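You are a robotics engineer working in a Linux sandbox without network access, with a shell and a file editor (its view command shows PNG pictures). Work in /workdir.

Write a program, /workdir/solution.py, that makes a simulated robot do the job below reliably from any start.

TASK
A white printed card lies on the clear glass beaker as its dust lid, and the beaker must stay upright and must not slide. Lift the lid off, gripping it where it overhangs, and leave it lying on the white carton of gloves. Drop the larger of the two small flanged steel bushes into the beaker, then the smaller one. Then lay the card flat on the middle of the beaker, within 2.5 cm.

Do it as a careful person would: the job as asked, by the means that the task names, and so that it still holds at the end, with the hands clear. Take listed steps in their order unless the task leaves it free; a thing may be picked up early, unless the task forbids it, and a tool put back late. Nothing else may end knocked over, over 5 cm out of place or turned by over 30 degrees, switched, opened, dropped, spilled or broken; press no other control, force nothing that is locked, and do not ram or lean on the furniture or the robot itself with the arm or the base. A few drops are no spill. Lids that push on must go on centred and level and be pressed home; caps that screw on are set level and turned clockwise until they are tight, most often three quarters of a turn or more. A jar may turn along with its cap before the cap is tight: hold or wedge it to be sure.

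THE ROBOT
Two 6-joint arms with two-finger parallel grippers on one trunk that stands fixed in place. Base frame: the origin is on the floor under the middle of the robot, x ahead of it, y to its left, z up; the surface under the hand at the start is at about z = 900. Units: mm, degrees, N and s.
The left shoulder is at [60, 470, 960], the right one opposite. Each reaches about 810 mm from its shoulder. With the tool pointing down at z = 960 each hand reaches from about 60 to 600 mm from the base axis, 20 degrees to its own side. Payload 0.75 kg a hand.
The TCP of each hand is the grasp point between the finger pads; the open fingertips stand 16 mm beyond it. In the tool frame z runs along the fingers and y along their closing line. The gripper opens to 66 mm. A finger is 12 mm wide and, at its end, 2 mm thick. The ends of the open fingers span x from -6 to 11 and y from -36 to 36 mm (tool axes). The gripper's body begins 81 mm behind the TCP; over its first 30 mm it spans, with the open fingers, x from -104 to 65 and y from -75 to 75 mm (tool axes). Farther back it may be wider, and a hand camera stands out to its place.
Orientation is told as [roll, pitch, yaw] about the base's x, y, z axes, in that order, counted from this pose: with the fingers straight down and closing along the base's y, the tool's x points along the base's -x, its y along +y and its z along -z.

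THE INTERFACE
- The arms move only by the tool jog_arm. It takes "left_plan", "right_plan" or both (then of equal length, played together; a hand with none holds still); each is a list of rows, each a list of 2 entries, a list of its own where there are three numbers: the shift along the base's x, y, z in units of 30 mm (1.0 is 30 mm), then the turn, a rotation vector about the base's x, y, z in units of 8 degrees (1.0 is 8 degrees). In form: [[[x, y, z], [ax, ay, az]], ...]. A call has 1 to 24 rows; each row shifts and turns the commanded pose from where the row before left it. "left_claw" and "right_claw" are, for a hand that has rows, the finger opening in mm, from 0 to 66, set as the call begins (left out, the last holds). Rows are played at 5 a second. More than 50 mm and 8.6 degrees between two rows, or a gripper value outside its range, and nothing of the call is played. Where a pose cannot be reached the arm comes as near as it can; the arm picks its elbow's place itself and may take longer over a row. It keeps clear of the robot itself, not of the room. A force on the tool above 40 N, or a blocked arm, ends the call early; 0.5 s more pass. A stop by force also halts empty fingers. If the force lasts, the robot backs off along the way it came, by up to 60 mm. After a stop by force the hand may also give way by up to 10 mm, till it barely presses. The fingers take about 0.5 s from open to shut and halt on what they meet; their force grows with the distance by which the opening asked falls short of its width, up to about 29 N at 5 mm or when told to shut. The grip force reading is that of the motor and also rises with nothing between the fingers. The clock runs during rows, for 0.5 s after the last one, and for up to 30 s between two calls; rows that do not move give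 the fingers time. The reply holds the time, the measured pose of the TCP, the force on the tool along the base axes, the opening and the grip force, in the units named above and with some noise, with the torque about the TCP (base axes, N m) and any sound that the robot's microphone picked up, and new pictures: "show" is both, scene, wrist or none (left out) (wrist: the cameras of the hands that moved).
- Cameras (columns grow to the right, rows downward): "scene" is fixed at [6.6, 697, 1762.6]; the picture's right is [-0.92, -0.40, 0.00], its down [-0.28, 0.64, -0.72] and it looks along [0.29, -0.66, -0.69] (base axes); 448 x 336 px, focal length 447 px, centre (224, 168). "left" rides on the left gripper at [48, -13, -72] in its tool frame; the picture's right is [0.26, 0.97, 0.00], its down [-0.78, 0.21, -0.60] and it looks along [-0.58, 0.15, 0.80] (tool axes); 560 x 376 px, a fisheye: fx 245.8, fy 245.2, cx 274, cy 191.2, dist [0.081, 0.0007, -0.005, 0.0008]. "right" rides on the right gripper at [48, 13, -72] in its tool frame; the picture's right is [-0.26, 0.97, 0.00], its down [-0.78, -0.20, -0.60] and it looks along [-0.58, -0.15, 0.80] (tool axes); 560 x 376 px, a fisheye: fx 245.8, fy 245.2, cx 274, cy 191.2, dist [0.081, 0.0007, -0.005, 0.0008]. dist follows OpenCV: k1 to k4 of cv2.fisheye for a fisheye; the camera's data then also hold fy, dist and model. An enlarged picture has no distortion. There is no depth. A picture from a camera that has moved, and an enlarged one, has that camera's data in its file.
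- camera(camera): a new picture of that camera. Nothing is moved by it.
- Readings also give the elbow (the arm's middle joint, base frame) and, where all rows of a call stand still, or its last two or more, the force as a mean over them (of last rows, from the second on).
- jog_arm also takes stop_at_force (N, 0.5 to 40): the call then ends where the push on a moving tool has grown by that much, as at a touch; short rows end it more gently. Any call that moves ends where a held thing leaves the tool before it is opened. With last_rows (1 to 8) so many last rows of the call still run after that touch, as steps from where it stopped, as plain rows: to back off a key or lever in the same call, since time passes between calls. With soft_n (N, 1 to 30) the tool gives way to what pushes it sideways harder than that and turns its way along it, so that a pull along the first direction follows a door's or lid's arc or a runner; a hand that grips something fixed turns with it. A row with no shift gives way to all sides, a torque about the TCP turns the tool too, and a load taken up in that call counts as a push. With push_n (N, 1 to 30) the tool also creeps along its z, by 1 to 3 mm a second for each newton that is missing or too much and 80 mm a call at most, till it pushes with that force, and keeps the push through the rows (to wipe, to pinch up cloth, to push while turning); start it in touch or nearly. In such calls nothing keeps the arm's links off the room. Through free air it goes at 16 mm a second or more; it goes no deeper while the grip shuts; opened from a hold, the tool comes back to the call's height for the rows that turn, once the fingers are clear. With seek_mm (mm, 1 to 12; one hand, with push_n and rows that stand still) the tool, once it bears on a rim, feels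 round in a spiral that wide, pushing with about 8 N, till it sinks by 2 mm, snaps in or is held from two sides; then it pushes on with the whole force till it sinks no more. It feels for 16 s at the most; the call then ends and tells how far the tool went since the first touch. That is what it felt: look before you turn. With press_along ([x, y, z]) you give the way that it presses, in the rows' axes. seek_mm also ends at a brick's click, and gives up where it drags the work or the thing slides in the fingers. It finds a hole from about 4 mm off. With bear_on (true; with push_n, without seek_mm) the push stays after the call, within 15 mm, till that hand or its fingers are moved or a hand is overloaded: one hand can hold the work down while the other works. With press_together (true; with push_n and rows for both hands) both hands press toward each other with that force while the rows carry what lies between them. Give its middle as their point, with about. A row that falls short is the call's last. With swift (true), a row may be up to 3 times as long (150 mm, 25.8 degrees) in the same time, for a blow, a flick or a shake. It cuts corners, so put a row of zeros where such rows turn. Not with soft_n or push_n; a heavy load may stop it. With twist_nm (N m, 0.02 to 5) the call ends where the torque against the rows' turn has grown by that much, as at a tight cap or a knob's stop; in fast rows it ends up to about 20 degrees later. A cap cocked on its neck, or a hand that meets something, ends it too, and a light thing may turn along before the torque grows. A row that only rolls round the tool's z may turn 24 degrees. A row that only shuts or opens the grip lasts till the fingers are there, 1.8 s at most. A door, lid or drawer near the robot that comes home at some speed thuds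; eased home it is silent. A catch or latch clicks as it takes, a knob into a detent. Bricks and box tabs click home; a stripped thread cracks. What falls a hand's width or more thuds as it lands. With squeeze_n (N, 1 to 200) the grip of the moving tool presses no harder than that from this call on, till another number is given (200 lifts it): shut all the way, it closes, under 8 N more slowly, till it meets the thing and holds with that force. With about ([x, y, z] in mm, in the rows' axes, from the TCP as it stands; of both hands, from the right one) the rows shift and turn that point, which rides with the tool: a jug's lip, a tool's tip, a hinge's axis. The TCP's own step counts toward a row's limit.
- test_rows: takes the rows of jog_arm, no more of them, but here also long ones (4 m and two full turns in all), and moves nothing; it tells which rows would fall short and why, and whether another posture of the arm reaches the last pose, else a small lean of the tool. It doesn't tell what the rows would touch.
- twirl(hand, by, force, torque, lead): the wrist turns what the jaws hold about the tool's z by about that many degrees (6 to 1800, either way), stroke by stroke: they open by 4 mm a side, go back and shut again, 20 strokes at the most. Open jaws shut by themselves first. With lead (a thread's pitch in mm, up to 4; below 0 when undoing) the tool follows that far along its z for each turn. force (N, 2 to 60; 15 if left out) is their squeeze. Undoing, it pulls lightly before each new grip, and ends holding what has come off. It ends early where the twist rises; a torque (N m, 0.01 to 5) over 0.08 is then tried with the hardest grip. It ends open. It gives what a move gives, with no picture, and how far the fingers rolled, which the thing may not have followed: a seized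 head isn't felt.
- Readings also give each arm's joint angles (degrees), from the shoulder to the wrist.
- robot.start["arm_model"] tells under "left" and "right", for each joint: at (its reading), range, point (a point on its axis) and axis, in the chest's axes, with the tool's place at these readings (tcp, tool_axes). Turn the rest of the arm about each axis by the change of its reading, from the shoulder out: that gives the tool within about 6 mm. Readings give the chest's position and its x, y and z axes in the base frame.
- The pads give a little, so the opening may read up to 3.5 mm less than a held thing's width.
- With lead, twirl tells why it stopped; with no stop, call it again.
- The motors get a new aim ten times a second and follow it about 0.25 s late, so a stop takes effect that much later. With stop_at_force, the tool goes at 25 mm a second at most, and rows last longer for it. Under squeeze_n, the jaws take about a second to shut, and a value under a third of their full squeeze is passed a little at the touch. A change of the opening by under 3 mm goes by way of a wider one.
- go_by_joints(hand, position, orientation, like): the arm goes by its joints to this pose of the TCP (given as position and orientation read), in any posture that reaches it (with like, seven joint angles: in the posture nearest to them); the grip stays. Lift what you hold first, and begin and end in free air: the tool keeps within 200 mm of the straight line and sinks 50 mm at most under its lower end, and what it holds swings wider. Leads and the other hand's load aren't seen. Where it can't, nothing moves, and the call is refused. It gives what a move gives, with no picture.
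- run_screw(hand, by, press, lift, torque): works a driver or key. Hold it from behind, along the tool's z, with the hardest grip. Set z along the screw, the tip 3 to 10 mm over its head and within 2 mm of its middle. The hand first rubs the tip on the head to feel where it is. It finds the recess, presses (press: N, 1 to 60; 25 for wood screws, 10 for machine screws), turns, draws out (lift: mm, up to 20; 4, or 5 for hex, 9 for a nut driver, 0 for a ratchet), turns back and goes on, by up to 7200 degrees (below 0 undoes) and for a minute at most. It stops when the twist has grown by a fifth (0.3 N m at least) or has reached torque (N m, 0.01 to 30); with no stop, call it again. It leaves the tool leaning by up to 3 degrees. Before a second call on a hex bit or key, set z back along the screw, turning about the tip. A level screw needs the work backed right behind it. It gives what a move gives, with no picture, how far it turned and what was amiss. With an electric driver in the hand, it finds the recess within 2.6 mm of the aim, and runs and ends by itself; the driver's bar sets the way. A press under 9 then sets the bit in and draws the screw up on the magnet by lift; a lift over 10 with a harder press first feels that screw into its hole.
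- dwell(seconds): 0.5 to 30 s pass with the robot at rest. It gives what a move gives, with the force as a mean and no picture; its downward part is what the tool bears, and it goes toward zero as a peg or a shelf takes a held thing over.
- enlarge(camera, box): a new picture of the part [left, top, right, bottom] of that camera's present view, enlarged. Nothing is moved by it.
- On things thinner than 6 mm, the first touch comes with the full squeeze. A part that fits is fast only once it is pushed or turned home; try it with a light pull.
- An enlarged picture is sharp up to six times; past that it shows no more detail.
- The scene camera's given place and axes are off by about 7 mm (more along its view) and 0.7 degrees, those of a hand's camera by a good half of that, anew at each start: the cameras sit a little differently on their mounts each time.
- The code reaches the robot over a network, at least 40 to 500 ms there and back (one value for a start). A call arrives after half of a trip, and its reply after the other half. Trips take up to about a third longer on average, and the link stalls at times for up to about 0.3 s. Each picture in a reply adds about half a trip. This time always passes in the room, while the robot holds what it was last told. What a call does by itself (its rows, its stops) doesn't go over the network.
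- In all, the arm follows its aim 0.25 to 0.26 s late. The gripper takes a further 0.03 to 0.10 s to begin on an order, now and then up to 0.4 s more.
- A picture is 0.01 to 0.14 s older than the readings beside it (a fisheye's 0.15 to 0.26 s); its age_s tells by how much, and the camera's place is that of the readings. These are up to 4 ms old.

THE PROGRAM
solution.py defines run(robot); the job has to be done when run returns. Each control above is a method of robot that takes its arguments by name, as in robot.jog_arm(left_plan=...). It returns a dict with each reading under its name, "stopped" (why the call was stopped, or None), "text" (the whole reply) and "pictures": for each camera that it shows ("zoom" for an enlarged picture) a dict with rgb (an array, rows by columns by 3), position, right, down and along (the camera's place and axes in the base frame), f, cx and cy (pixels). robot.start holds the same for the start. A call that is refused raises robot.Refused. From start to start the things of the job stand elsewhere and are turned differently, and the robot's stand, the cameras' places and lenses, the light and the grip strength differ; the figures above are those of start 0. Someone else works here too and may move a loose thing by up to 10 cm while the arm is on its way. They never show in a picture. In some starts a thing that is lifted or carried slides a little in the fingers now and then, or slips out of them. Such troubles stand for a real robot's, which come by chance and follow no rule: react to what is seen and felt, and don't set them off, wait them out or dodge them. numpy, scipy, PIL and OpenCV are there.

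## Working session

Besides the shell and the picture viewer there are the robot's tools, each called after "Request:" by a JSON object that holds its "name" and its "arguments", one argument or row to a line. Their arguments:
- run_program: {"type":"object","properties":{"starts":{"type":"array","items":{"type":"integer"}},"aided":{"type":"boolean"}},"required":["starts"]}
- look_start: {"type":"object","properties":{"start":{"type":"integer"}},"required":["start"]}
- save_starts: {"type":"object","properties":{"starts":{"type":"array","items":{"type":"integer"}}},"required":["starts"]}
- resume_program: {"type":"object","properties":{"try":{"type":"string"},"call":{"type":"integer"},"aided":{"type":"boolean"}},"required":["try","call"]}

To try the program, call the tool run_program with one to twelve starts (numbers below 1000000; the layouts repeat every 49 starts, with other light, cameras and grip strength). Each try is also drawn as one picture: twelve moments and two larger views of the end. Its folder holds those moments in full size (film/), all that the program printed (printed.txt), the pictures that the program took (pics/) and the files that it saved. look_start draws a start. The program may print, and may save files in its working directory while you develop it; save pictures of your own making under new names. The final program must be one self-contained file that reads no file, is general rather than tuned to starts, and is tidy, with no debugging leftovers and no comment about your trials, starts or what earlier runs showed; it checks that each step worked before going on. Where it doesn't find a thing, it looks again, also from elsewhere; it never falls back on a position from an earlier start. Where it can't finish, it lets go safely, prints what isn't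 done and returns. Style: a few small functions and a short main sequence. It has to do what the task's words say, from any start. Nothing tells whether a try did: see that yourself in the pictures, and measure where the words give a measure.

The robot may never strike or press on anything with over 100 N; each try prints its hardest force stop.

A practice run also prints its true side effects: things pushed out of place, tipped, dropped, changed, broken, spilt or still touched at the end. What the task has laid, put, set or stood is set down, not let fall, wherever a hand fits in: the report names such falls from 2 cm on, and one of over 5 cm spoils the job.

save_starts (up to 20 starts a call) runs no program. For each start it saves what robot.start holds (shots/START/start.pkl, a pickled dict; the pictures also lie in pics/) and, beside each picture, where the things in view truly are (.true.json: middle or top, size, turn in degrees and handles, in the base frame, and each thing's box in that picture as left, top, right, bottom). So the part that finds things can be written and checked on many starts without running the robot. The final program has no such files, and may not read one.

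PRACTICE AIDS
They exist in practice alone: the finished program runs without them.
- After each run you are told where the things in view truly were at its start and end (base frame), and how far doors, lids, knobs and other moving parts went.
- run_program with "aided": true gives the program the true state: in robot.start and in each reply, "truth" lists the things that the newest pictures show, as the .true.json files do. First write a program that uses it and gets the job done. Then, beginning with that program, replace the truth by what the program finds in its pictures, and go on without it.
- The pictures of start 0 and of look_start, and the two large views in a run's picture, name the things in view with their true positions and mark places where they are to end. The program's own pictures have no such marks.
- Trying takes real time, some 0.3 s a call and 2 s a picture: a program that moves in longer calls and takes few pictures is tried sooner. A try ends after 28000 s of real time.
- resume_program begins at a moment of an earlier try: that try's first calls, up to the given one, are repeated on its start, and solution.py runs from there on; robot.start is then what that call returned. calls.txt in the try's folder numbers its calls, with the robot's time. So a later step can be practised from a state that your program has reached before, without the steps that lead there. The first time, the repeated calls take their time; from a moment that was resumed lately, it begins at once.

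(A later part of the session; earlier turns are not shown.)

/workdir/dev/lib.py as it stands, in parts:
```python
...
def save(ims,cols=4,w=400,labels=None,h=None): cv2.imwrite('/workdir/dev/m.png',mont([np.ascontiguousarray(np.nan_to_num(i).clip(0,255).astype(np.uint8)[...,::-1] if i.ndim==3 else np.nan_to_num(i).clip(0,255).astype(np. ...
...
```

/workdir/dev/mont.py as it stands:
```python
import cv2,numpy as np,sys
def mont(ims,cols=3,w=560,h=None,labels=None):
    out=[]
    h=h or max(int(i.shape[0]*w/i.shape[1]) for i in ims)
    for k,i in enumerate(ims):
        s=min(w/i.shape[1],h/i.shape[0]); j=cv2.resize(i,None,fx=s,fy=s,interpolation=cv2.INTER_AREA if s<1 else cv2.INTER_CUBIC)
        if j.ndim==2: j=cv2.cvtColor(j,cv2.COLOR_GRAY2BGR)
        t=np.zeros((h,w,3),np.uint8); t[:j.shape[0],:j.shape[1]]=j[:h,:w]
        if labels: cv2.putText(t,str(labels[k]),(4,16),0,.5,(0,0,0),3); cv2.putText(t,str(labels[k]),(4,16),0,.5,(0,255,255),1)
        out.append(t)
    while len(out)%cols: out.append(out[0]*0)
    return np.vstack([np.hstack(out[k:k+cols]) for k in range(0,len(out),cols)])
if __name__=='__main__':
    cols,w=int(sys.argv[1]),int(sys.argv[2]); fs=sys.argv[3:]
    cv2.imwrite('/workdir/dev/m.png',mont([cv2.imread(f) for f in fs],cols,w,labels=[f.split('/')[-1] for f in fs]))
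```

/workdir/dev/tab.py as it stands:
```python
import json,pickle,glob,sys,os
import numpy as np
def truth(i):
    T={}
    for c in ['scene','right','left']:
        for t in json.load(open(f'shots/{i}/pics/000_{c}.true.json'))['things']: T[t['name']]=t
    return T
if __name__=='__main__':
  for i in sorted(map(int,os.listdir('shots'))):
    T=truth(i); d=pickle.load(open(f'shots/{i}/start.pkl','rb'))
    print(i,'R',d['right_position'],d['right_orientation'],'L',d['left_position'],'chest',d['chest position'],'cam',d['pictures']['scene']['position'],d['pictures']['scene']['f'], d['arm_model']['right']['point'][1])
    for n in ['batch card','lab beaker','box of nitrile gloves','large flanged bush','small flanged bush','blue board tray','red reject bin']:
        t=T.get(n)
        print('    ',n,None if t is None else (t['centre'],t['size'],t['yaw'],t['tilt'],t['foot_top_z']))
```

Request:
{"name": "run_program", "arguments": {
  "starts": [2002,2003,2004,2005,2011,2013,2017,2018,2022,2023,2036,2044]
}}

```text
start 2002: the program ran to its end; ended at 824 s after 304 calls; force stops 0; side effects: none; picture: runs/023_start2002/film.png
truly, at the start (base frame, mm): batch card middle [671.0, 116.0, 996.0], turned -65.0 degrees; box of nitrile gloves middle [612.0, -207.0, 933.0], turned 125.0 degrees; large flanged bush middle [480.0, 115.0, 911.0], turned -78.0 degrees; lab beaker middle [673.0, 117.0, 947.0], turned -155.0 degrees; small flanged bush middle [508.0, 217.0, 910.0], turned 30.0 degrees; bench brush middle [550.0, 810.0, 917.0], turned 175.0 degrees; green pass bin middle [536.0, 500.0, 927.0], turned 90.0 degrees
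truly, at the end (base frame, mm): batch card middle [675.0, 118.0, 996.0], turned -65.0 degrees; box of nitrile gloves middle [612.0, -207.0, 933.0], turned 125.0 degrees; lab beaker middle [673.0, 116.0, 947.0], turned -155.0 degrees; green pass bin middle [536.0, 500.0, 927.0], turned 90.0 degrees
truly, parts that move: tools drawer slides from 0 (shut) to 340 (open) mm: 0 at the start, 0 to 0 on the way, 0 at the end; marking press lever turns from 0 (shut) to 80 (open) degrees: -0 at the start, -0 to -0 on the way, -0 at the end; press ram slides from -1 (shut) to 52 (open) mm: -0 at the start, -0 to -0 on the way, -0 at the end; shims drawer slides from 0 (shut) to 340 (open) mm: 0 at the start, 0 to 0 on the way, 0 at the end; gauge plunger slides from 0 (shut) to 20 (open) mm: -0 at the start, -0 to -0 on the way, -0 at the end; spares drawer slides from 0 (shut) to 340 (open) mm: 0 at the start, 0 to 0 on the way, 0 at the end; packing drawer slides from 0 (shut) to 340 (open) mm: 0 at the start, 0 to 0 on the way, 0 at the end; blue program key slides from 0 (shut) to 4 (open) mm: -0 at the start, -0 to -0 on the way, -0 at the end
Trouble: the left hand stays 7 mm short of its aim
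Done.

start 2003: the program ran to its end; ended at 646 s after 233 calls; force stops 0; side effects: none; picture: runs/023_start2003/film.png
truly, at the start (base frame, mm): batch card middle [655.0, 112.0, 996.0], turned 123.0 degrees; box of nitrile gloves middle [460.0, -274.0, 933.0], turned -17.0 degrees; large flanged bush middle [444.0, -139.0, 911.0], turned 148.0 degrees; lab beaker middle [654.0, 111.0, 947.0], turned 33.0 degrees; small flanged bush middle [379.0, 173.0, 910.0], turned 146.0 degrees; bench brush middle [450.0, 710.0, 917.0], turned 175.0 degrees; green pass bin middle [454.0, 400.0, 927.0], turned 90.0 degrees
truly, at the end (base frame, mm): batch card middle [655.0, 112.0, 996.0], turned 121.0 degrees; box of nitrile gloves middle [460.0, -274.0, 933.0], turned -17.0 degrees; large flanged bush middle [655.0, 111.0, 915.0], turned -179.0 degrees; lab beaker middle [653.0, 111.0, 947.0], turned 33.0 degrees; small flanged bush middle [645.0, 129.0, 916.0], turned -55.0 degrees; green pass bin middle [454.0, 400.0, 927.0], turned 90.0 degrees; bench brush middle [450.0, 710.0, 917.0], turned 175.0 degrees
truly, parts that move: tools drawer slides from 0 (shut) to 340 (open) mm: 0 at the start, 0 to 0 on the way, 0 at the end; gauge plunger slides from 0 (shut) to 20 (open) mm: -0 at the start, -0 to -0 on the way, -0 at the end; marking press lever turns from 0 (shut) to 80 (open) degrees: -0 at the start, -0 to -0 on the way, -0 at the end; press ram slides from -1 (shut) to 52 (open) mm: -0 at the start, -0 to -0 on the way, -0 at the end; shims drawer slides from 0 (shut) to 340 (open) mm: 0 at the start, 0 to 0 on the way, 0 at the end; height gauge slide slides from 0 (shut) to 80 (open) mm: 80 at the start, 80 to 80 on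 the way, 80 at the end; packing drawer slides from 0 (shut) to 340 (open) mm: 0 at the start, 0 to 0 on the way, 0 at the end; spares drawer slides from 0 (shut) to 340 (open) mm: 0 at the start, 0 to 0 on the way, 0 at the end
Done.

start 2004: the program ran to its end; ended at 571 s after 206 calls; force stops 0; side effects: none; picture: runs/023_start2004/film.png
truly, at the start (base frame, mm): batch card middle [448.0, -50.0, 996.0], turned 180.0 degrees; box of nitrile gloves middle [329.0, -344.0, 933.0], turned -96.0 degrees; large flanged bush middle [382.0, -101.0, 911.0], turned 29.0 degrees; lab beaker middle [448.0, -52.0, 947.0], turned 90.0 degrees; small flanged bush middle [274.0, -127.0, 910.0], turned -155.0 degrees; green pass bin middle [298.0, 350.0, 927.0], turned 90.0 degrees; bench brush middle [400.0, 660.0, 917.0], turned 175.0 degrees; ink pad middle [573.0, 455.0, 908.0], turned -90.0 degrees; green circuit board middle [554.0, -219.0, 910.0], turned 93.0 degrees; small silver module middle [553.0, -318.0, 918.0], turned 93.0 degrees; green circuit board middle [554.0, -145.0, 910.0], turned 94.0 degrees; small silver module middle [553.0, -373.0, 918.0], turned 91.0 degrees; cleaning sponge middle [570.0, 660.0, 916.0]; green circuit board middle [554.0, -71.0, 910.0], turned 86.0 degrees; blue board tray middle [583.0, -145.0, 904.0], turned 90.0 degrees; shims drawer middle [392.0, -215.0, 763.0], slid to 0.0 (shut 0.0, open 340.0)
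truly, at the end (base frame, mm): batch card middle [449.0, -54.0, 996.0], turned 180.0 degrees; box of nitrile gloves middle [329.0, -344.0, 933.0], turned -96.0 degrees; large flanged bush middle [459.0, -36.0, 915.0], turned 27.0 degrees; lab beaker middle [448.0, -52.0, 947.0], turned 90.0 degrees; small flanged bush middle [438.0, -51.0, 913.0], turned 123.0 degrees; green pass bin middle [298.0, 350.0, 927.0], turned 90.0 degrees; bench brush middle [400.0, 660.0, 917.0], turned 175.0 degrees; small silver module middle [553.0, -483.0, 918.0], turned 87.0 degrees; small silver module middle [553.0, -428.0, 918.0], turned 89.0 degrees; small silver module middle [553.0, -373.0, 918.0], turned 91.0 degrees; ink pad middle [573.0, 455.0, 908.0], turned -90.0 degrees; small silver module middle [553.0, -318.0, 918.0], turned 93.0 degrees; black module tray middle [583.0, -400.0, 906.0], turned 90.0 degrees; small silver module middle [613.0, -483.0, 918.0], turned 88.0 degrees; small silver module middle [613.0, -428.0, 918.0], turned 90.0 degrees; small silver module middle [613.0, -373.0, 918.0], turned 92.0 degrees
truly, parts that move: shims drawer slides from 0 (shut) to 340 (open) mm: 0 at the start, 0 to 0 on the way, 0 at the end; bench scale tare button slides from 0 (shut) to 2 (open) mm: -0 at the start, -0 to -0 on the way, -0 at the end; gauge plunger slides from 0 (shut) to 20 (open) mm: -0 at the start, -0 to -0 on the way, -0 at the end; marking press lever turns from 0 (shut) to 80 (open) degrees: -0 at the start, -0 to -0 on the way, -0 at the end; tools drawer slides from 0 (shut) to 340 (open) mm: 0 at the start, 0 to 0 on the way, 0 at the end; press ram slides from -1 (shut) to 52 (open) mm: -0 at the start, -0 to -0 on the way, -0 at the end
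Done.

start 2005: the program ran to its end; ended at 592 s after 210 calls; force stops 0; side effects: none; picture: runs/023_start2005/film.png
truly, at the start (base frame, mm): batch card middle [516.0, -10.0, 996.0], turned 109.0 degrees; box of nitrile gloves middle [470.0, -220.0, 933.0], turned 77.0 degrees; large flanged bush middle [345.0, -171.0, 911.0], turned -66.0 degrees; lab beaker middle [514.0, -11.0, 947.0], turned 19.0 degrees; small flanged bush middle [326.0, 104.0, 910.0], turned 109.0 degrees; green pass bin middle [379.0, 400.0, 927.0], turned 90.0 degrees; bench brush middle [400.0, 710.0, 917.0], turned 175.0 degrees; ink pad middle [654.0, 505.0, 908.0], turned -90.0 degrees; shims drawer middle [392.0, -165.0, 763.0], slid to 0.0 (shut 0.0, open 340.0); cleaning sponge middle [570.0, 710.0, 916.0]
truly, at the end (base frame, mm): batch card middle [517.0, -10.0, 996.0], turned 141.0 degrees; box of nitrile gloves middle [470.0, -220.0, 933.0], turned 77.0 degrees; large flanged bush middle [525.0, -19.0, 916.0], turned -1.0 degrees; lab beaker middle [514.0, -11.0, 947.0], turned 19.0 degrees; small flanged bush middle [503.0, -15.0, 913.0], turned 71.0 degrees; green pass bin middle [379.0, 400.0, 927.0], turned 90.0 degrees; bench brush middle [400.0, 710.0, 917.0], turned 175.0 degrees; small silver module middle [634.0, -433.0, 918.0], turned 87.0 degrees; ink pad middle [654.0, 505.0, 908.0], turned -90.0 degrees; small silver module middle [634.0, -378.0, 918.0], turned 89.0 degrees
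truly, parts that move: shims drawer slides from 0 (shut) to 340 (open) mm: 0 at the start, 0 to 0 on the way, 0 at the end; tools drawer slides from 0 (shut) to 340 (open) mm: 0 at the start, 0 to 0 on the way, 0 at the end; gauge plunger slides from 0 (shut) to 20 (open) mm: -0 at the start, -0 to -0 on the way, -0 at the end; marking press lever turns from 0 (shut) to 80 (open) degrees: -0 at the start, -0 to -0 on the way, -0 at the end; press ram slides from -1 (shut) to 52 (open) mm: -0 at the start, -0 to -0 on the way, -0 at the end; height gauge slide slides from 0 (shut) to 80 (open) mm: 80 at the start, 80 to 80 on the way, 80 at the end; bench scale tare button slides from 0 (shut) to 2 (open) mm: -0 at the start, -0 to -0 on the way, -0 at the end
Done.

start 2011: the program ran to its end; ended at 592 s after 210 calls; force stops 0; side effects: none; picture: runs/023_start2011/film.png
truly, at the start (base frame, mm): batch card middle [451.0, -50.0, 996.0], turned 180.0 degrees; box of nitrile gloves middle [388.0, -239.0, 933.0], turned 157.0 degrees; large flanged bush middle [331.0, -42.0, 911.0], turned -125.0 degrees; lab beaker middle [451.0, -52.0, 947.0], turned 90.0 degrees; small flanged bush middle [248.0, -5.0, 910.0], turned -115.0 degrees; green pass bin middle [301.0, 350.0, 927.0], turned 90.0 degrees; bench brush middle [400.0, 660.0, 917.0], turned 175.0 degrees; ink pad middle [576.0, 455.0, 908.0], turned -90.0 degrees; green circuit board middle [557.0, -219.0, 910.0], turned 93.0 degrees; green circuit board middle [557.0, -145.0, 910.0], turned 94.0 degrees; green circuit board middle [557.0, -71.0, 910.0], turned 86.0 degrees; small silver module middle [556.0, -318.0, 918.0], turned 93.0 degrees; blue board tray middle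 [586.0, -145.0, 904.0], turned 90.0 degrees; small silver module middle [556.0, -373.0, 918.0], turned 91.0 degrees; green circuit board middle [615.0, -145.0, 910.0], turned 91.0 degrees; cleaning sponge middle [570.0, 660.0, 916.0]
truly, at the end (base frame, mm): batch card middle [453.0, -52.0, 996.0], turned -180.0 degrees; box of nitrile gloves middle [388.0, -239.0, 933.0], turned 157.0 degrees; large flanged bush middle [462.0, -38.0, 916.0], turned -31.0 degrees; lab beaker middle [451.0, -52.0, 947.0], turned 90.0 degrees; small flanged bush middle [441.0, -60.0, 913.0], turned -29.0 degrees; green pass bin middle [301.0, 350.0, 927.0], turned 90.0 degrees; small silver module middle [556.0, -483.0, 918.0], turned 87.0 degrees; small silver module middle [556.0, -428.0, 918.0], turned 89.0 degrees; small silver module middle [556.0, -373.0, 918.0], turned 91.0 degrees; small silver module middle [556.0, -318.0, 918.0], turned 93.0 degrees; black module tray middle [586.0, -400.0, 906.0], turned 90.0 degrees; small silver module middle [616.0, -483.0, 918.0], turned 88.0 degrees; small silver module middle [616.0, -428.0, 918.0], turned 90.0 degrees; small silver module middle [616.0, -373.0, 918.0], turned 92.0 degrees
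truly, parts that move: shims drawer slides from 0 (shut) to 340 (open) mm: 0 at the start, 0 to 0 on the way, 0 at the end; bench scale tare button slides from 0 (shut) to 2 (open) mm: -0 at the start, -0 to -0 on the way, -0 at the end; gauge plunger slides from 0 (shut) to 20 (open) mm: -0 at the start, -0 to -0 on the way, -0 at the end; marking press lever turns from 0 (shut) to 80 (open) degrees: -0 at the start, -0 to -0 on the way, -0 at the end; tools drawer slides from 0 (shut) to 340 (open) mm: 0 at the start, 0 to 0 on the way, 0 at the end; press ram slides from -1 (shut) to 52 (open) mm: -0 at the start, -0 to -0 on the way, -0 at the end; packing drawer slides from 0 (shut) to 340 (open) mm: 0 at the start, 0 to 0 on the way, 0 at the end
Done.

start 2013: the program ran to its end; ended at 643 s after 235 calls; force stops 0; side effects: none; picture: runs/023_start2013/film.png
truly, at the start (base frame, mm): batch card middle [580.0, 43.0, 996.0], turned 119.0 degrees; box of nitrile gloves middle [442.0, -388.0, 933.0], turned -64.0 degrees; large flanged bush middle [373.0, 66.0, 911.0], turned 52.0 degrees; lab beaker middle [578.0, 42.0, 947.0], turned 29.0 degrees; small flanged bush middle [412.0, -37.0, 910.0], turned -161.0 degrees; green pass bin middle [400.0, 350.0, 927.0], turned 90.0 degrees
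truly, at the end (base frame, mm): batch card middle [584.0, 41.0, 996.0], turned 102.0 degrees; box of nitrile gloves middle [442.0, -388.0, 933.0], turned -64.0 degrees; large flanged bush middle [590.0, 32.0, 915.0], turned 55.0 degrees; lab beaker middle [579.0, 42.0, 947.0], turned 29.0 degrees; small flanged bush middle [568.0, 55.0, 913.0], turned -153.0 degrees; green pass bin middle [400.0, 350.0, 927.0], turned 90.0 degrees; bench brush middle [500.0, 660.0, 917.0], turned 175.0 degrees; small silver module middle [655.0, -483.0, 918.0], turned 87.0 degrees; small silver module middle [655.0, -428.0, 918.0], turned 89.0 degrees; small silver module middle [655.0, -373.0, 918.0], turned 91.0 degrees; ink pad middle [675.0, 455.0, 908.0], turned -90.0 degrees
truly, parts that move: tools drawer slides from 0 (shut) to 340 (open) mm: 0 at the start, 0 to 0 on the way, 0 at the end; bench scale tare button slides from 0 (shut) to 2 (open) mm: -0 at the start, -0 to -0 on the way, -0 at the end; marking press lever turns from 0 (shut) to 80 (open) degrees: -0 at the start, -0 to -0 on the way, -0 at the end; shims drawer slides from 0 (shut) to 340 (open) mm: 0 at the start, 0 to 0 on the way, 0 at the end; press ram slides from -1 (shut) to 52 (open) mm: -0 at the start, -0 to -0 on the way, -0 at the end; gauge plunger slides from 0 (shut) to 20 (open) mm: -0 at the start, -0 to -0 on the way, -0 at the end; spares drawer slides from 0 (shut) to 340 (open) mm: 0 at the start, 0 to 0 on the way, 0 at the end; packing drawer slides from 0 (shut) to 340 (open) mm: 0 at the start, 0 to 0 on the way, 0 at the end
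Done.

start 2017: the program ran to its end; ended at 559 s after 205 calls; force stops 0; side effects: none; picture: runs/023_start2017/film.png
truly, at the start (base frame, mm): batch card middle [572.0, -36.0, 996.0], turned 164.0 degrees; box of nitrile gloves middle [440.0, -373.0, 933.0], turned 45.0 degrees; large flanged bush middle [308.0, -155.0, 911.0], turned -166.0 degrees; lab beaker middle [572.0, -38.0, 947.0], turned 74.0 degrees; small flanged bush middle [473.0, -33.0, 910.0], turned -151.0 degrees; bench brush middle [400.0, 610.0, 917.0], turned 175.0 degrees; green pass bin middle [407.0, 300.0, 927.0], turned 90.0 degrees; cleaning sponge middle [570.0, 610.0, 916.0]; shims drawer middle [392.0, -265.0, 763.0], slid to 0.0 (shut 0.0, open 340.0)
truly, at the end (base frame, mm): batch card middle [576.0, -40.0, 996.0], turned 163.0 degrees; box of nitrile gloves middle [440.0, -373.0, 933.0], turned 45.0 degrees; large flanged bush middle [586.0, -27.0, 915.0], turned -175.0 degrees; lab beaker middle [571.0, -38.0, 947.0], turned 74.0 degrees; small flanged bush middle [555.0, -43.0, 913.0], turned 110.0 degrees; bench brush middle [400.0, 610.0, 917.0], turned 175.0 degrees; green pass bin middle [407.0, 300.0, 927.0], turned 90.0 degrees; cleaning sponge middle [570.0, 610.0, 916.0]; small silver module middle [662.0, -478.0, 918.0], turned 89.0 degrees; small silver module middle [662.0, -423.0, 918.0], turned 91.0 degrees
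truly, parts that move: shims drawer slides from 0 (shut) to 340 (open) mm: 0 at the start, 0 to 0 on the way, 0 at the end; gauge plunger slides from 0 (shut) to 20 (open) mm: -0 at the start, -0 to -0 on the way, -0 at the end; height gauge slide slides from 0 (shut) to 80 (open) mm: 80 at the start, 80 to 80 on the way, 80 at the end; flux remover spray trigger turns from 0 (shut) to 20 (open) degrees: -0 at the start, -0 to -0 on the way, -0 at the end; marking press lever turns from 0 (shut) to 80 (open) degrees: -0 at the start, -0 to -0 on the way, -0 at the end; press ram slides from -1 (shut) to 52 (open) mm: -0 at the start, -0 to -0 on the way, -0 at the end; bench scale tare button slides from 0 (shut) to 2 (open) mm: -0 at the start, -0 to -0 on the way, -0 at the end; tools drawer slides from 0 (shut) to 340 (open) mm: 0 at the start, 0 to 0 on the way, 0 at the end
Done.

start 2018: the program ran to its end; ended at 634 s after 237 calls; force stops 0; side effects: none; picture: runs/023_start2018/film.png
truly, at the start (base frame, mm): batch card middle [446.0, -50.0, 996.0], turned -180.0 degrees; box of nitrile gloves middle [311.0, -259.0, 933.0], turned 178.0 degrees; large flanged bush middle [320.0, -107.0, 911.0], turned 138.0 degrees; lab beaker middle [446.0, -52.0, 947.0], turned 90.0 degrees; small flanged bush middle [375.0, 48.0, 910.0], turned 98.0 degrees; green pass bin middle [296.0, 350.0, 927.0], turned 90.0 degrees; bench brush middle [400.0, 660.0, 917.0], turned 175.0 degrees; ink pad middle [571.0, 455.0, 908.0], turned -90.0 degrees; green circuit board middle [552.0, -219.0, 910.0], turned 93.0 degrees; small silver module middle [551.0, -317.0, 918.0], turned 93.0 degrees; green circuit board middle [552.0, -145.0,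 910.0], turned 94.0 degrees; small silver module middle [551.0, -372.0, 918.0], turned 91.0 degrees; cleaning sponge middle [570.0, 660.0, 916.0]; green circuit board middle [552.0, -71.0, 910.0], turned 86.0 degrees; blue board tray middle [581.0, -145.0, 904.0], turned 90.0 degrees; small silver module middle [551.0, -427.0, 918.0], turned 89.0 degrees
truly, at the end (base frame, mm): batch card middle [456.0, -51.0, 996.0], turned 178.0 degrees; box of nitrile gloves middle [311.0, -259.0, 933.0], turned 178.0 degrees; large flanged bush middle [457.0, -38.0, 915.0], turned 117.0 degrees; lab beaker middle [447.0, -51.0, 947.0], turned 90.0 degrees; small flanged bush middle [446.0, -54.0, 916.0], turned 116.0 degrees; green pass bin middle [296.0, 350.0, 927.0], turned 90.0 degrees; bench brush middle [400.0, 660.0, 917.0], turned 175.0 degrees; small silver module middle [551.0, -482.0, 918.0], turned 87.0 degrees; small silver module middle [551.0, -427.0, 918.0], turned 89.0 degrees; ink pad middle [571.0, 455.0, 908.0], turned -90.0 degrees; small silver module middle [551.0, -372.0, 918.0], turned 91.0 degrees; small silver module middle [551.0, -317.0, 918.0], turned 93.0 degrees; black module tray middle [581.0, -400.0, 906.0], turned 90.0 degrees; small silver module middle [611.0, -482.0, 918.0], turned 88.0 degrees; small silver module middle [611.0, -427.0, 918.0], turned 90.0 degrees; small silver module middle [611.0, -372.0, 918.0], turned 92.0 degrees
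truly, parts that move: shims drawer slides from 0 (shut) to 340 (open) mm: 0 at the start, 0 to 0 on the way, 0 at the end; tools drawer slides from 0 (shut) to 340 (open) mm: 0 at the start, 0 to 0 on the way, 0 at the end; bench scale tare button slides from 0 (shut) to 2 (open) mm: -0 at the start, -0 to -0 on the way, -0 at the end; gauge plunger slides from 0 (shut) to 20 (open) mm: -0 at the start, -0 to -0 on the way, -0 at the end; marking press lever turns from 0 (shut) to 80 (open) degrees: -0 at the start, -0 to -0 on the way, -0 at the end; height gauge slide slides from 0 (shut) to 80 (open) mm: 80 at the start, 80 to 80 on the way, 80 at the end; spares drawer slides from 0 (shut) to 340 (open) mm: 0 at the start, 0 to 0 on the way, 0 at the end; packing drawer slides from 0 (shut) to 340 (open) mm: 0 at the start, 0 to 0 on the way, 0 at the end
Trouble: the large bush is no longer where it was
Done.

start 2022: the program ran to its end; ended at 694 s after 247 calls; force stops 0; side effects: none; picture: runs/023_start2022/film.png
truly, at the start (base frame, mm): batch card middle [582.0, 50.0, 996.0], turned 138.0 degrees; box of nitrile gloves middle [440.0, -352.0, 933.0], turned 87.0 degrees; large flanged bush middle [472.0, -118.0, 911.0], turned -74.0 degrees; lab beaker middle [581.0, 49.0, 947.0], turned 48.0 degrees; small flanged bush middle [488.0, 56.0, 910.0], turned -148.0 degrees; green pass bin middle [372.0, 350.0, 927.0], turned 90.0 degrees; bench brush middle [450.0, 660.0, 917.0], turned 175.0 degrees; ink pad middle [647.0, 455.0, 908.0], turned -90.0 degrees
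truly, at the end (base frame, mm): batch card middle [581.0, 53.0, 996.0], turned -120.0 degrees; box of nitrile gloves middle [440.0, -352.0, 933.0], turned 87.0 degrees; large flanged bush middle [595.0, 61.0, 915.0], turned -71.0 degrees; lab beaker middle [581.0, 49.0, 947.0], turned 48.0 degrees; small flanged bush middle [578.0, 32.0, 913.0], turned 163.0 degrees; green pass bin middle [372.0, 350.0, 927.0], turned 90.0 degrees; small silver module middle [627.0, -482.0, 918.0], turned 87.0 degrees; small silver module middle [627.0, -427.0, 918.0], turned 89.0 degrees; ink pad middle [647.0, 455.0, 908.0], turned -90.0 degrees; small silver module middle [627.0, -372.0, 918.0], turned 91.0 degrees
truly, parts that move: tools drawer slides from 0 (shut) to 340 (open) mm: 0 at the start, 0 to 0 on the way, 0 at the end; gauge plunger slides from 0 (shut) to 20 (open) mm: -0 at the start, -0 to -0 on the way, -0 at the end; marking press lever turns from 0 (shut) to 80 (open) degrees: -0 at the start, -0 to -0 on the way, -0 at the end; bench scale tare button slides from 0 (shut) to 2 (open) mm: -0 at the start, -0 to -0 on the way, -0 at the end; press ram slides from -1 (shut) to 52 (open) mm: -0 at the start, -0 to -0 on the way, -0 at the end; shims drawer slides from 0 (shut) to 340 (open) mm: 0 at the start, 0 to 0 on the way, 0 at the end; spares drawer slides from 0 (shut) to 340 (open) mm: 0 at the start, 0 to 0 on the way, 0 at the end
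Done.

start 2023: the program ran to its end; ended at 585 s after 211 calls; force stops 0; side effects: none; picture: runs/023_start2023/film.png
truly, at the start (base frame, mm): batch card middle [525.0, -91.0, 996.0], turned 69.0 degrees; box of nitrile gloves middle [373.0, -264.0, 933.0], turned -26.0 degrees; large flanged bush middle [293.0, -118.0, 911.0], turned -98.0 degrees; lab beaker middle [523.0, -90.0, 947.0], turned -21.0 degrees; small flanged bush middle [365.0, -24.0, 910.0], turned 52.0 degrees; green pass bin middle [361.0, 350.0, 927.0], turned 90.0 degrees; bench brush middle [450.0, 660.0, 917.0], turned 175.0 degrees; green circuit board middle [617.0, -219.0, 910.0], turned 93.0 degrees; green circuit board middle [617.0, -145.0, 910.0], turned 94.0 degrees; ink pad middle [636.0, 455.0, 908.0], turned -90.0 degrees; small silver module middle [616.0, -318.0, 918.0], turned 93.0 degrees; green circuit board middle [617.0, -71.0, 910.0], turned 86.0 degrees; shims drawer middle [442.0, -215.0, 763.0], slid to 0.0 (shut 0.0, open 340.0); blue board tray middle [646.0, -145.0, 904.0], turned 90.0 degrees; small silver module middle [616.0, -373.0, 918.0], turned 91.0 degrees
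truly, at the end (base frame, mm): batch card middle [522.0, -92.0, 996.0], turned 86.0 degrees; box of nitrile gloves middle [373.0, -264.0, 933.0], turned -26.0 degrees; large flanged bush middle [525.0, -76.0, 916.0], turned -49.0 degrees; lab beaker middle [524.0, -90.0, 947.0], turned -21.0 degrees; small flanged bush middle [538.0, -100.0, 913.0], turned 105.0 degrees; green pass bin middle [361.0, 350.0, 927.0], turned 90.0 degrees; small silver module middle [616.0, -483.0, 918.0], turned 87.0 degrees; small silver module middle [616.0, -428.0, 918.0], turned 89.0 degrees; small silver module middle [616.0, -373.0, 918.0], turned 91.0 degrees; ink pad middle [636.0, 455.0, 908.0], turned -90.0 degrees; small silver module middle [616.0, -318.0, 918.0], turned 93.0 degrees; black module tray middle [646.0, -400.0, 906.0], turned 90.0 degrees
truly, parts that move: shims drawer slides from 0 (shut) to 340 (open) mm: 0 at the start, 0 to 0 on the way, 0 at the end; tools drawer slides from 0 (shut) to 340 (open) mm: 0 at the start, 0 to 0 on the way, 0 at the end; gauge plunger slides from 0 (shut) to 20 (open) mm: -0 at the start, -0 to -0 on the way, -0 at the end; bench scale tare button slides from 0 (shut) to 2 (open) mm: -0 at the start, -0 to -0 on the way, -0 at the end; press ram slides from -1 (shut) to 52 (open) mm: -0 at the start, -0 to -0 on the way, -0 at the end; marking press lever turns from 0 (shut) to 80 (open) degrees: -0 at the start, -0 to -0 on the way, -0 at the end; spares drawer slides from 0 (shut) to 340 (open) mm: 0 at the start, 0 to 0 on the way, 0 at the end
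Done.

start 2036: the simulator could not run this start; take another

start 2044: the program ran to its end; ended at 626 s after 219 calls; force stops 0; side effects: none; picture: runs/023_start2044/film.png
truly, at the start (base frame, mm): batch card middle [554.0, 214.0, 996.0], turned 156.0 degrees; box of nitrile gloves middle [427.0, -227.0, 933.0], turned 110.0 degrees; large flanged bush middle [339.0, 50.0, 911.0], turned 116.0 degrees; lab beaker middle [553.0, 212.0, 947.0], turned 66.0 degrees; small flanged bush middle [419.0, 222.0, 910.0], turned 144.0 degrees; green pass bin middle [323.0, 500.0, 927.0], turned 90.0 degrees; small silver module middle [578.0, -333.0, 918.0], turned 87.0 degrees; red reject bin middle [558.0, 330.0, 927.0], turned 90.0 degrees; small silver module middle [578.0, -278.0, 918.0], turned 89.0 degrees; green circuit board middle [579.0, 79.0, 910.0], turned 86.0 degrees; small silver module middle [638.0, -333.0, 918.0], turned 88.0 degrees; small silver module middle [578.0, -223.0, 918.0], turned 91.0 degrees
truly, at the end (base frame, mm): batch card middle [552.0, 211.0, 996.0], turned 155.0 degrees; box of nitrile gloves middle [427.0, -227.0, 933.0], turned 110.0 degrees; large flanged bush middle [567.0, 212.0, 915.0], turned 153.0 degrees; lab beaker middle [553.0, 212.0, 947.0], turned 66.0 degrees; small flanged bush middle [547.0, 199.0, 914.0], turned -39.0 degrees; green pass bin middle [323.0, 500.0, 927.0], turned 90.0 degrees; red reject bin middle [558.0, 330.0, 927.0], turned 90.0 degrees; small silver module middle [578.0, -333.0, 918.0], turned 87.0 degrees; ink pad middle [598.0, 605.0, 908.0], turned -90.0 degrees; small silver module middle [578.0, -278.0, 918.0], turned 89.0 degrees; rubber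 stamp middle [663.0, 445.0, 936.0], turned 94.0 degrees
truly, parts that move: tools drawer slides from 0 (shut) to 340 (open) mm: 0 at the start, 0 to 0 on the way, 0 at the end; marking press lever turns from 0 (shut) to 80 (open) degrees: -0 at the start, -0 to -0 on the way, -0 at the end; press ram slides from -1 (shut) to 52 (open) mm: -0 at the start, -0 to -0 on the way, -0 at the end; gauge plunger slides from 0 (shut) to 20 (open) mm: -0 at the start, -0 to -0 on the way, -0 at the end; bench scale tare button slides from 0 (shut) to 2 (open) mm: -0 at the start, -0 to -0 on the way, -0 at the end; shims drawer slides from 0 (shut) to 340 (open) mm: 0 at the start, 0 to 0 on the way, 0 at the end; height gauge slide slides from 0 (shut) to 80 (open) mm: 80 at the start, 80 to 80 on the way, 80 at the end; spares drawer slides from 0 (shut) to 340 (open) mm: 0 at the start, 0 to 0 on the way, 0 at the end
Done.
```

View /workdir/runs/023_start2002/film.png

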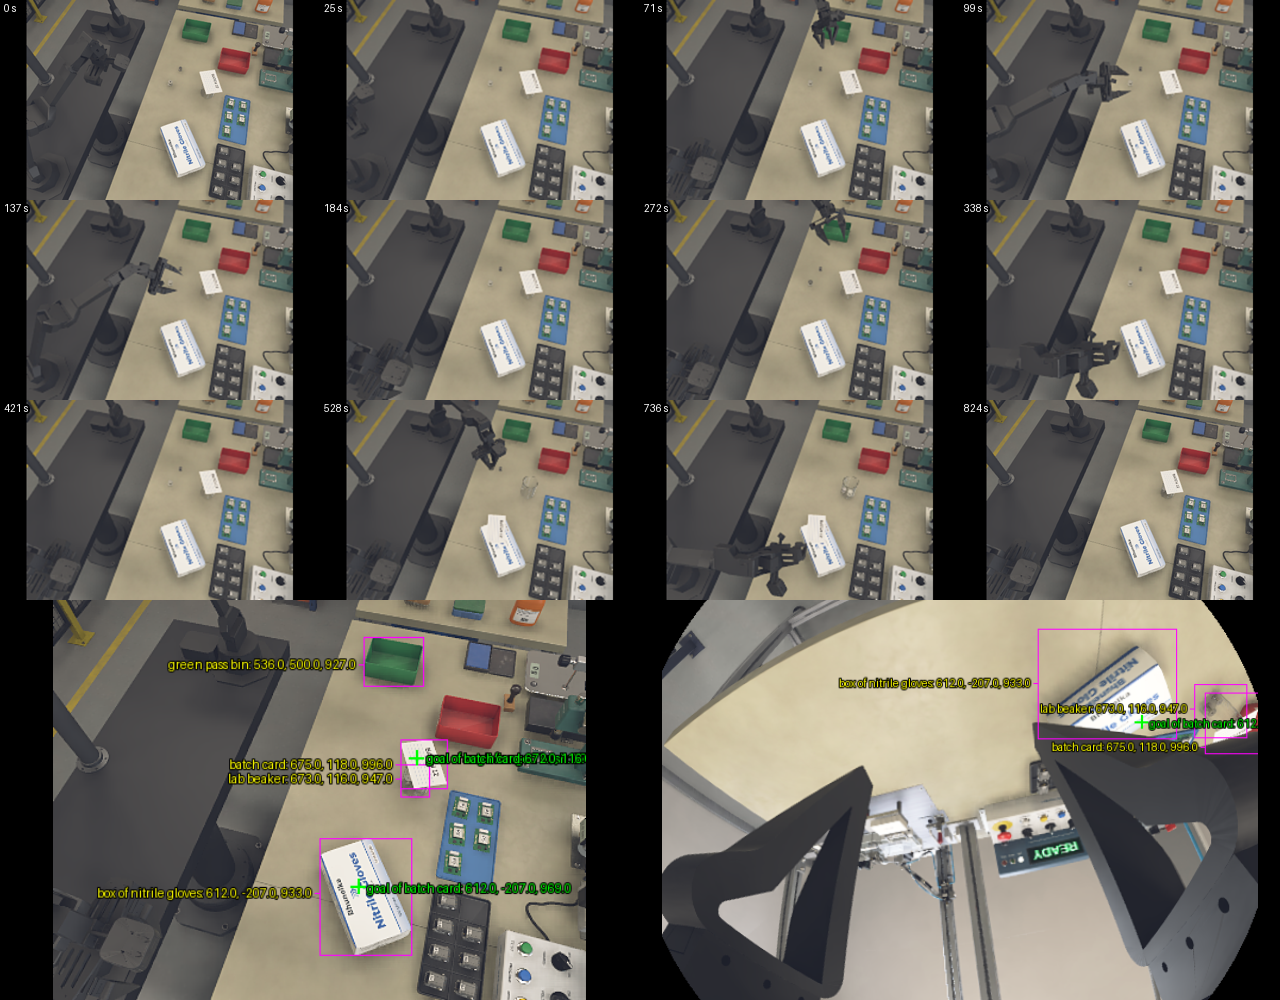

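```bash
cd /workdir/runs/023_start2002 && sed -n '1,2p;150,153p' calls.txt | cut -c1-260; ls pics | grep png | tr '\n' ' '; grep -n "claw" calls.txt | grep -v "claw.\{1,4\}66" | sed -E 's/\[\[.*\]\]//' | cut -c1-90 | tail -30
```

```text
1 5.0 s jog_arm
2 10.4 s jog_arm
150 449.7 s jog_arm
151 451.0 s jog_arm
152 454.2 s jog_arm
153 458.8 s jog_arm
000_left.png 000_right.png 000_scene.png 006_right.png 009_right.png 011_right.png 014_right.png 016_right.png 019_right.png 023_left.png 026_left.png 028_left.png 031_left.png 033_left.png 036_left.png 040_zoom.png 046_zoom.png 052_zoom.png 059_zoom.png 065_zoom.png 070_zoom.png 075_zoom.png 079_zoom.png 085_zoom.png 091_zoom.png 094_zoom.png 098_zoom.png 103_zoom.png 105_zoom.png 109_zoom.png 114_zoom.png 116_zoom.png 119_zoom.png 123_zoom.png 126_zoom.png 130_zoom.png 133_zoom.png 135_zoom.png 139_zoom.png 144_zoom.png 154_zoom.png 173_zoom.png 178_zoom.png 182_zoom.png 191_zoom.png 203_zoom.png 205_zoom.png 210_zoom.png 212_zoom.png 216_zoom.png 222_zoom.png 223_zoom.png 232_zoom.png 235_zoom.png 238_zoom.png 245_zoom.png 251_zoom.png 252_zoom.png 259_zoom.png 262_zoom.png 264_zoom.png 269_zoom.png 273_right.png 275_right.png 277_right.png 279_right.png 281_right.png 284_right.png 288_left.png 290_left.png 292_left.png 294_left.png 296_left.png 298_left.png 302_zoom.png 306_zoom.png 311_zoom.png 314_zoom.png 318_zoom.png 321_zoom.png 336_zoom.png 349_zoom.png 
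```

```bash
cd /workdir/dev && python - <<'E'
from lib import *
ns=[154,173,178,191,222,223,232,235,251,252,259,262,264,269,336,349]
ims=[cv2.imread(f'/workdir/runs/023_start2002/pics/{n}_zoom.png')[...,::-1] for n in ns]
save(ims,4,300,[str(n) for n in ns],240)
E
cd ../runs/023_start2002; sed -n '128,185p' calls.txt | sed 's/ s jog_arm//; s/ s / /' | tr '\n' ';'
```

```text
128 390.2;129 391.9;130 393.5;131 395.7;132 397.4;133 399.4;134 402.5;135 405.3;136 411.0;137 413.3;138 413.4 enlarge;139 419.6;140 421.2;141 426.2;142 426.3 enlarge;143 432.4;144 437.9;145 439.1;146 439.2 enlarge;147 442.8;148 445.7;149 447.9;150 449.7;151 451.0;152 454.2;153 458.8;154 458.9 enlarge;155 461.2;156 465.0;157 467.1;158 469.2;159 472.1;160 475.0;161 478.2;162 483.6;163 485.4;164 490.4;165 490.5 enlarge;166 493.3;167 493.5 enlarge;168 499.2;169 504.8;170 506.5;171 506.6 enlarge;172 509.6;173 509.7 enlarge;174 516.4;175 519.1;176 521.5;177 521.6 enlarge;178 524.1;179 525.4;180 528.2;181 531.8;182 531.9 enlarge;183 532.1 enlarge;184 534.0;185 536.5;
```

View /workdir/dev/m.png

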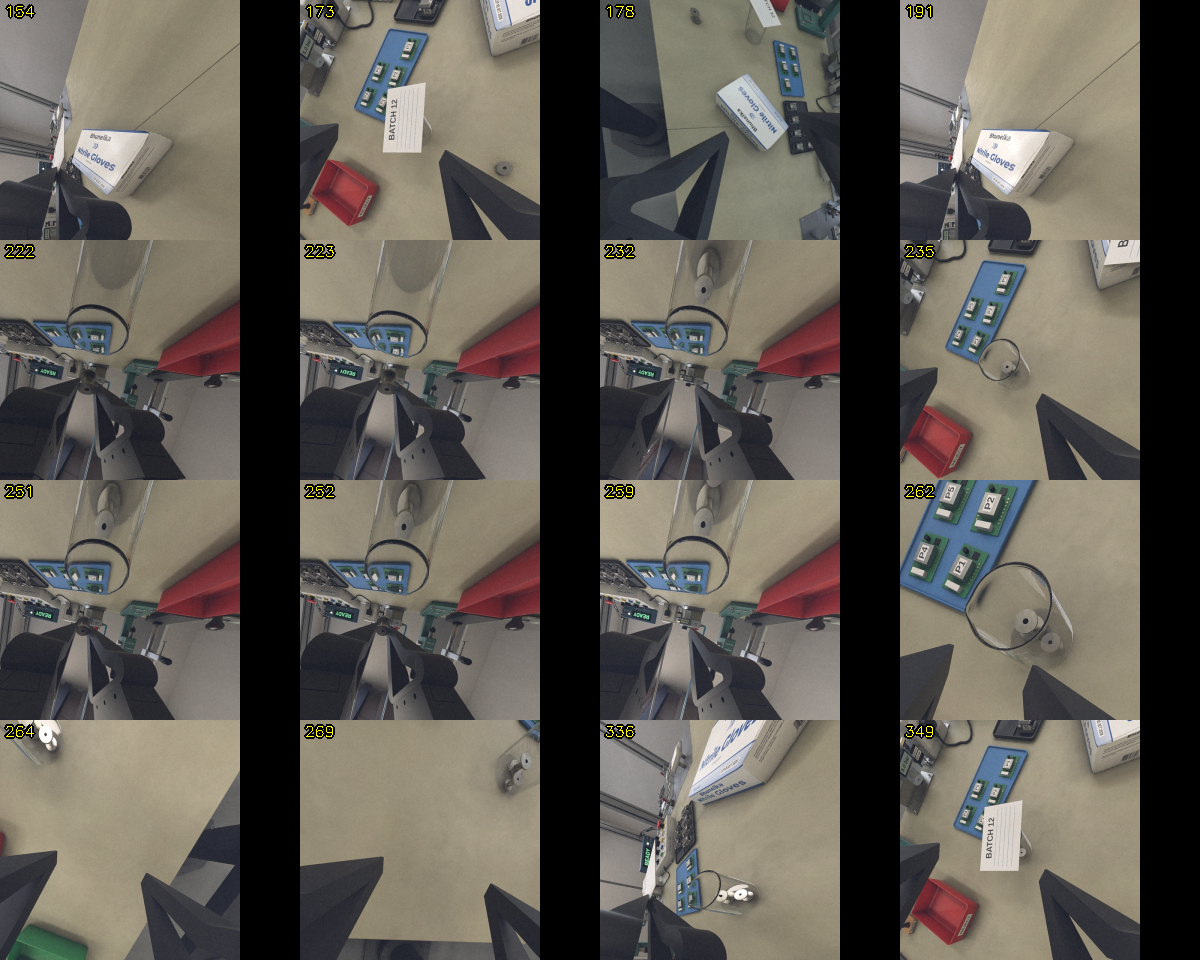

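```bash
cd /workdir && cp solution.py dev/final_023.py && cat src/?_*.py dev/wrap.py > solution.py
```

```text
(no output)
```

Request:
{"name": "run_program", "arguments": {
  "starts": [2002],
  "aided": true
}}

```text
start 2002: the program ran to its end; ended at 577 s after 210 calls; force stops 0; side effects: none; picture: runs/024_start2002/film.png
truly, at the start (base frame, mm): batch card middle [671.0, 116.0, 996.0], turned -65.0 degrees; box of nitrile gloves middle [612.0, -207.0, 933.0], turned 125.0 degrees; large flanged bush middle [480.0, 115.0, 911.0], turned -78.0 degrees; lab beaker middle [673.0, 117.0, 947.0], turned -155.0 degrees; small flanged bush middle [508.0, 217.0, 910.0], turned 30.0 degrees; bench brush middle [550.0, 810.0, 917.0], turned 175.0 degrees; green pass bin middle [536.0, 500.0, 927.0], turned 90.0 degrees
truly, at the end (base frame, mm): batch card middle [673.0, 113.0, 996.0], turned -64.0 degrees; box of nitrile gloves middle [612.0, -207.0, 933.0], turned 125.0 degrees; large flanged bush middle [685.0, 105.0, 915.0], turned -79.0 degrees; lab beaker middle [673.0, 116.0, 947.0], turned -155.0 degrees; small flanged bush middle [674.0, 132.0, 913.0], turned 30.0 degrees; green pass bin middle [536.0, 500.0, 927.0], turned 90.0 degrees
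truly, parts that move: tools drawer slides from 0 (shut) to 340 (open) mm: 0 at the start, 0 to 0 on the way, 0 at the end; marking press lever turns from 0 (shut) to 80 (open) degrees: -0 at the start, -0 to -0 on the way, -0 at the end; press ram slides from -1 (shut) to 52 (open) mm: -0 at the start, -0 to -0 on the way, -0 at the end; shims drawer slides from 0 (shut) to 340 (open) mm: 0 at the start, 0 to 0 on the way, 0 at the end; gauge plunger slides from 0 (shut) to 20 (open) mm: -0 at the start, -0 to -0 on the way, -0 at the end; spares drawer slides from 0 (shut) to 340 (open) mm: 0 at the start, 0 to 0 on the way, 0 at the end; blue program key slides from 0 (shut) to 4 (open) mm: -0 at the start, -0 to -0 on the way, -0 at the end; packing drawer slides from 0 (shut) to 340 (open) mm: 0 at the start, 0 to 0 on the way, 0 at the end
Done.
```

```bash
cd /workdir && cp dev/final_023.py solution.py; d=$(ls -d runs/*_start2002 | tail -1); awk '/< confirm \(left, carton/{f=1} f' $d/notes.txt | grep -E "miss|#|T batch|PRINT" | head -27 | cut -c1-135
```

```text
 348.1  390     #115 l 6 claw None [541.8, -93.0, 1096.4] F [0.0, 0.1, 0.8] open 1.4 24.0  
 348.1  390         T batch card [573.0, -144.0, 1087.0] -76.0 10
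 348.1  390       miss [-0.3 -0.7  6. ] q [-44.  55.  34. -54.  21. -34.] dq [-0.  -0.  -0.7  0.2  0.1 -0.2]
 352.0  396     #116 l 16 claw None [540.7, -91.0, 1004.6] F [1.4, -1.4, -0.2] open 1.4 24.5  
 352.0  396         T batch card [574.0, -141.0, 996.0] -76.0 11
 352.0  396       miss [ 0.5  1.8 -2.1] q [-44.  58.  47. -97.  16.  11.] dq [ 0.1 -0.2  0.8 -3.1 -0.1  3.2]
 353.9  399     #117 l 5 claw None [540.3, -93.5, 1007.9] F [0.7, -0.4, -0.2] open 1.4 23.9  
 353.9  399         T batch card [573.0, -144.0, 999.0] -77.0 11
 353.9  399       miss [-0.6 -1.3  1.3] q [-44.  58.  45. -93.  17.   7.] dq [-0.   0.1 -0.5  0.9  0.3 -0.9]
 355.6  401     #118 l 5 claw None [541.5, -92.8, 1007.2] F [4.0, -5.1, -0.5] open 1.4 23.9  
 355.6  401         T batch card [575.0, -143.0, 999.0] -76.0 11
 355.6  401       miss [ 0.6 -0.5  0.7] q [-44.  58.  46. -95.  16.   8.] dq [-0.   0.1 -0.3 -0.4 -0.1  0.5]
 358.0  404     #119 l 8 claw None [541.4, -92.2, 993.0] F [5.7, -6.2, -2.6] open 1.4 23.4  
 358.0  404         T batch card [574.0, -142.0, 984.0] -77.0 11
 358.0  404       miss [ 1.   0.5 -1.7] q [-44.  59.  46. -98.  17.  12.] dq [ 0.2  0.2 -0.3  1.5  0.3 -1.4]
 360.1  406     #120 l 2 claw 30 [541.4, -92.2, 992.9] F [-0.2, 1.0, 0.5] open 30.2 0.0  
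 360.1  406         T batch card [573.0, -141.0, 974.0] -76.0 8
 362.9  409     #121 l 11 claw None [540.3, -92.9, 968.5] F [-6.0, 6.1, 1.5] open 30.2 0.2  
 362.9  409         T batch card [573.0, -141.0, 967.0] -76.0 0
 362.9  409       miss [0.3 0.8 1.4] q [ -44.   61.   48. -109.   18.   24.] dq [ 0.1 -0.2  0.   0.9 -0.  -0.9]
 365.7  412     #122 l 11 claw None [513.6, -50.4, 960.3] F [-2.2, 1.5, -2.7] open 30.2 0.1  
 365.7  412       miss [-1.7 -0.4 -7.1] q [ -42.   52.   67. -129.   23.   45.] dq [-0.2  0.4  0.3 -0.1 -0.2  0. ]
 368.9  415     #123 l 13 claw None [519.4, -48.6, 1092.9] F [-7.9, 6.7, -1.4] open 30.2 0.0  
 368.9  415       miss [1.4 0.1 2.4] q [-42.  43.  56. -81.  19.  -6.] dq [ 0.1  0.1 -0.5  0.3  0.2 -0.4]
 374.4  420     #124 l 24 claw 66 [367.3, 457.1, 1233.5] F [12.0, -2.2, 11.5] open 66.1 0.0  
 376.2  422     #125 l 6 claw 66 [353.1, 471.6, 1235.7] F [4.2, 2.6, 4.7] open 66.1 0.1  
 376.2  422       miss [-0.1 -0.2  3.2] q [  0.  -7.  65.  -0. 100.   0.] dq [ 0.2  0.2 -0.8 -0.3  0.4  0.2]
```

```bash
cd /workdir && sed -n '112,137p' runs/023_start2002/calls.txt | sed 's/ s jog_arm//; s/ s / /' | tr '\n' ';'; echo; grep -l "short of its aim\|off its path" runs/01[5-9]_*/printed.txt runs/02*/printed.txt; ls -d runs/01[5-9]_* runs/02* | wc -l; cmp solution.py runs/023_start2002/solution.py && echo same
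```

```text
112 350.7 enlarge;113 354.3;114 357.3;115 359.0;116 360.6;117 362.8;118 364.1;119 367.3;120 372.0;121 372.1 enlarge;122 374.3;123 378.1;124 379.7;125 381.3;126 383.0;127 386.8;128 390.2;129 391.9;130 393.5;131 395.7;132 397.4;133 399.4;134 402.5;135 405.3;136 411.0;137 413.3;
runs/016_start50/printed.txt
runs/023_start2002/printed.txt
82
same
```

```bash
cd /workdir/dev && ls ../runs/023_start2003/film | tr '\n' ' '; python - <<'E'
from lib import *
ims,lab=[],[]
for d in sorted(glob.glob('/workdir/runs/023_*')):
    f=sorted(glob.glob(d+'/film/*.png')); f=[x for x in f if os.path.basename(x)[0].isdigit()] or f
    ims.append(cv2.imread(f[10])[...,::-1]); lab.append(d[-4:]+' '+os.path.basename(f[10])[:-4])
save(ims,4,360,lab,270)
E
cd /workdir; cat src/?_*.py | cmp - solution.py && echo clean-build; grep -c "truth\|open(\|dev only" solution.py
```

```text
00_0s.png 01_28s.png 02_56s.png 03_90s.png 04_117s.png 05_159s.png 06_200s.png 07_257s.png 08_328s.png 09_417s.png 10_526s.png 11_646s.png clean-build
0
```

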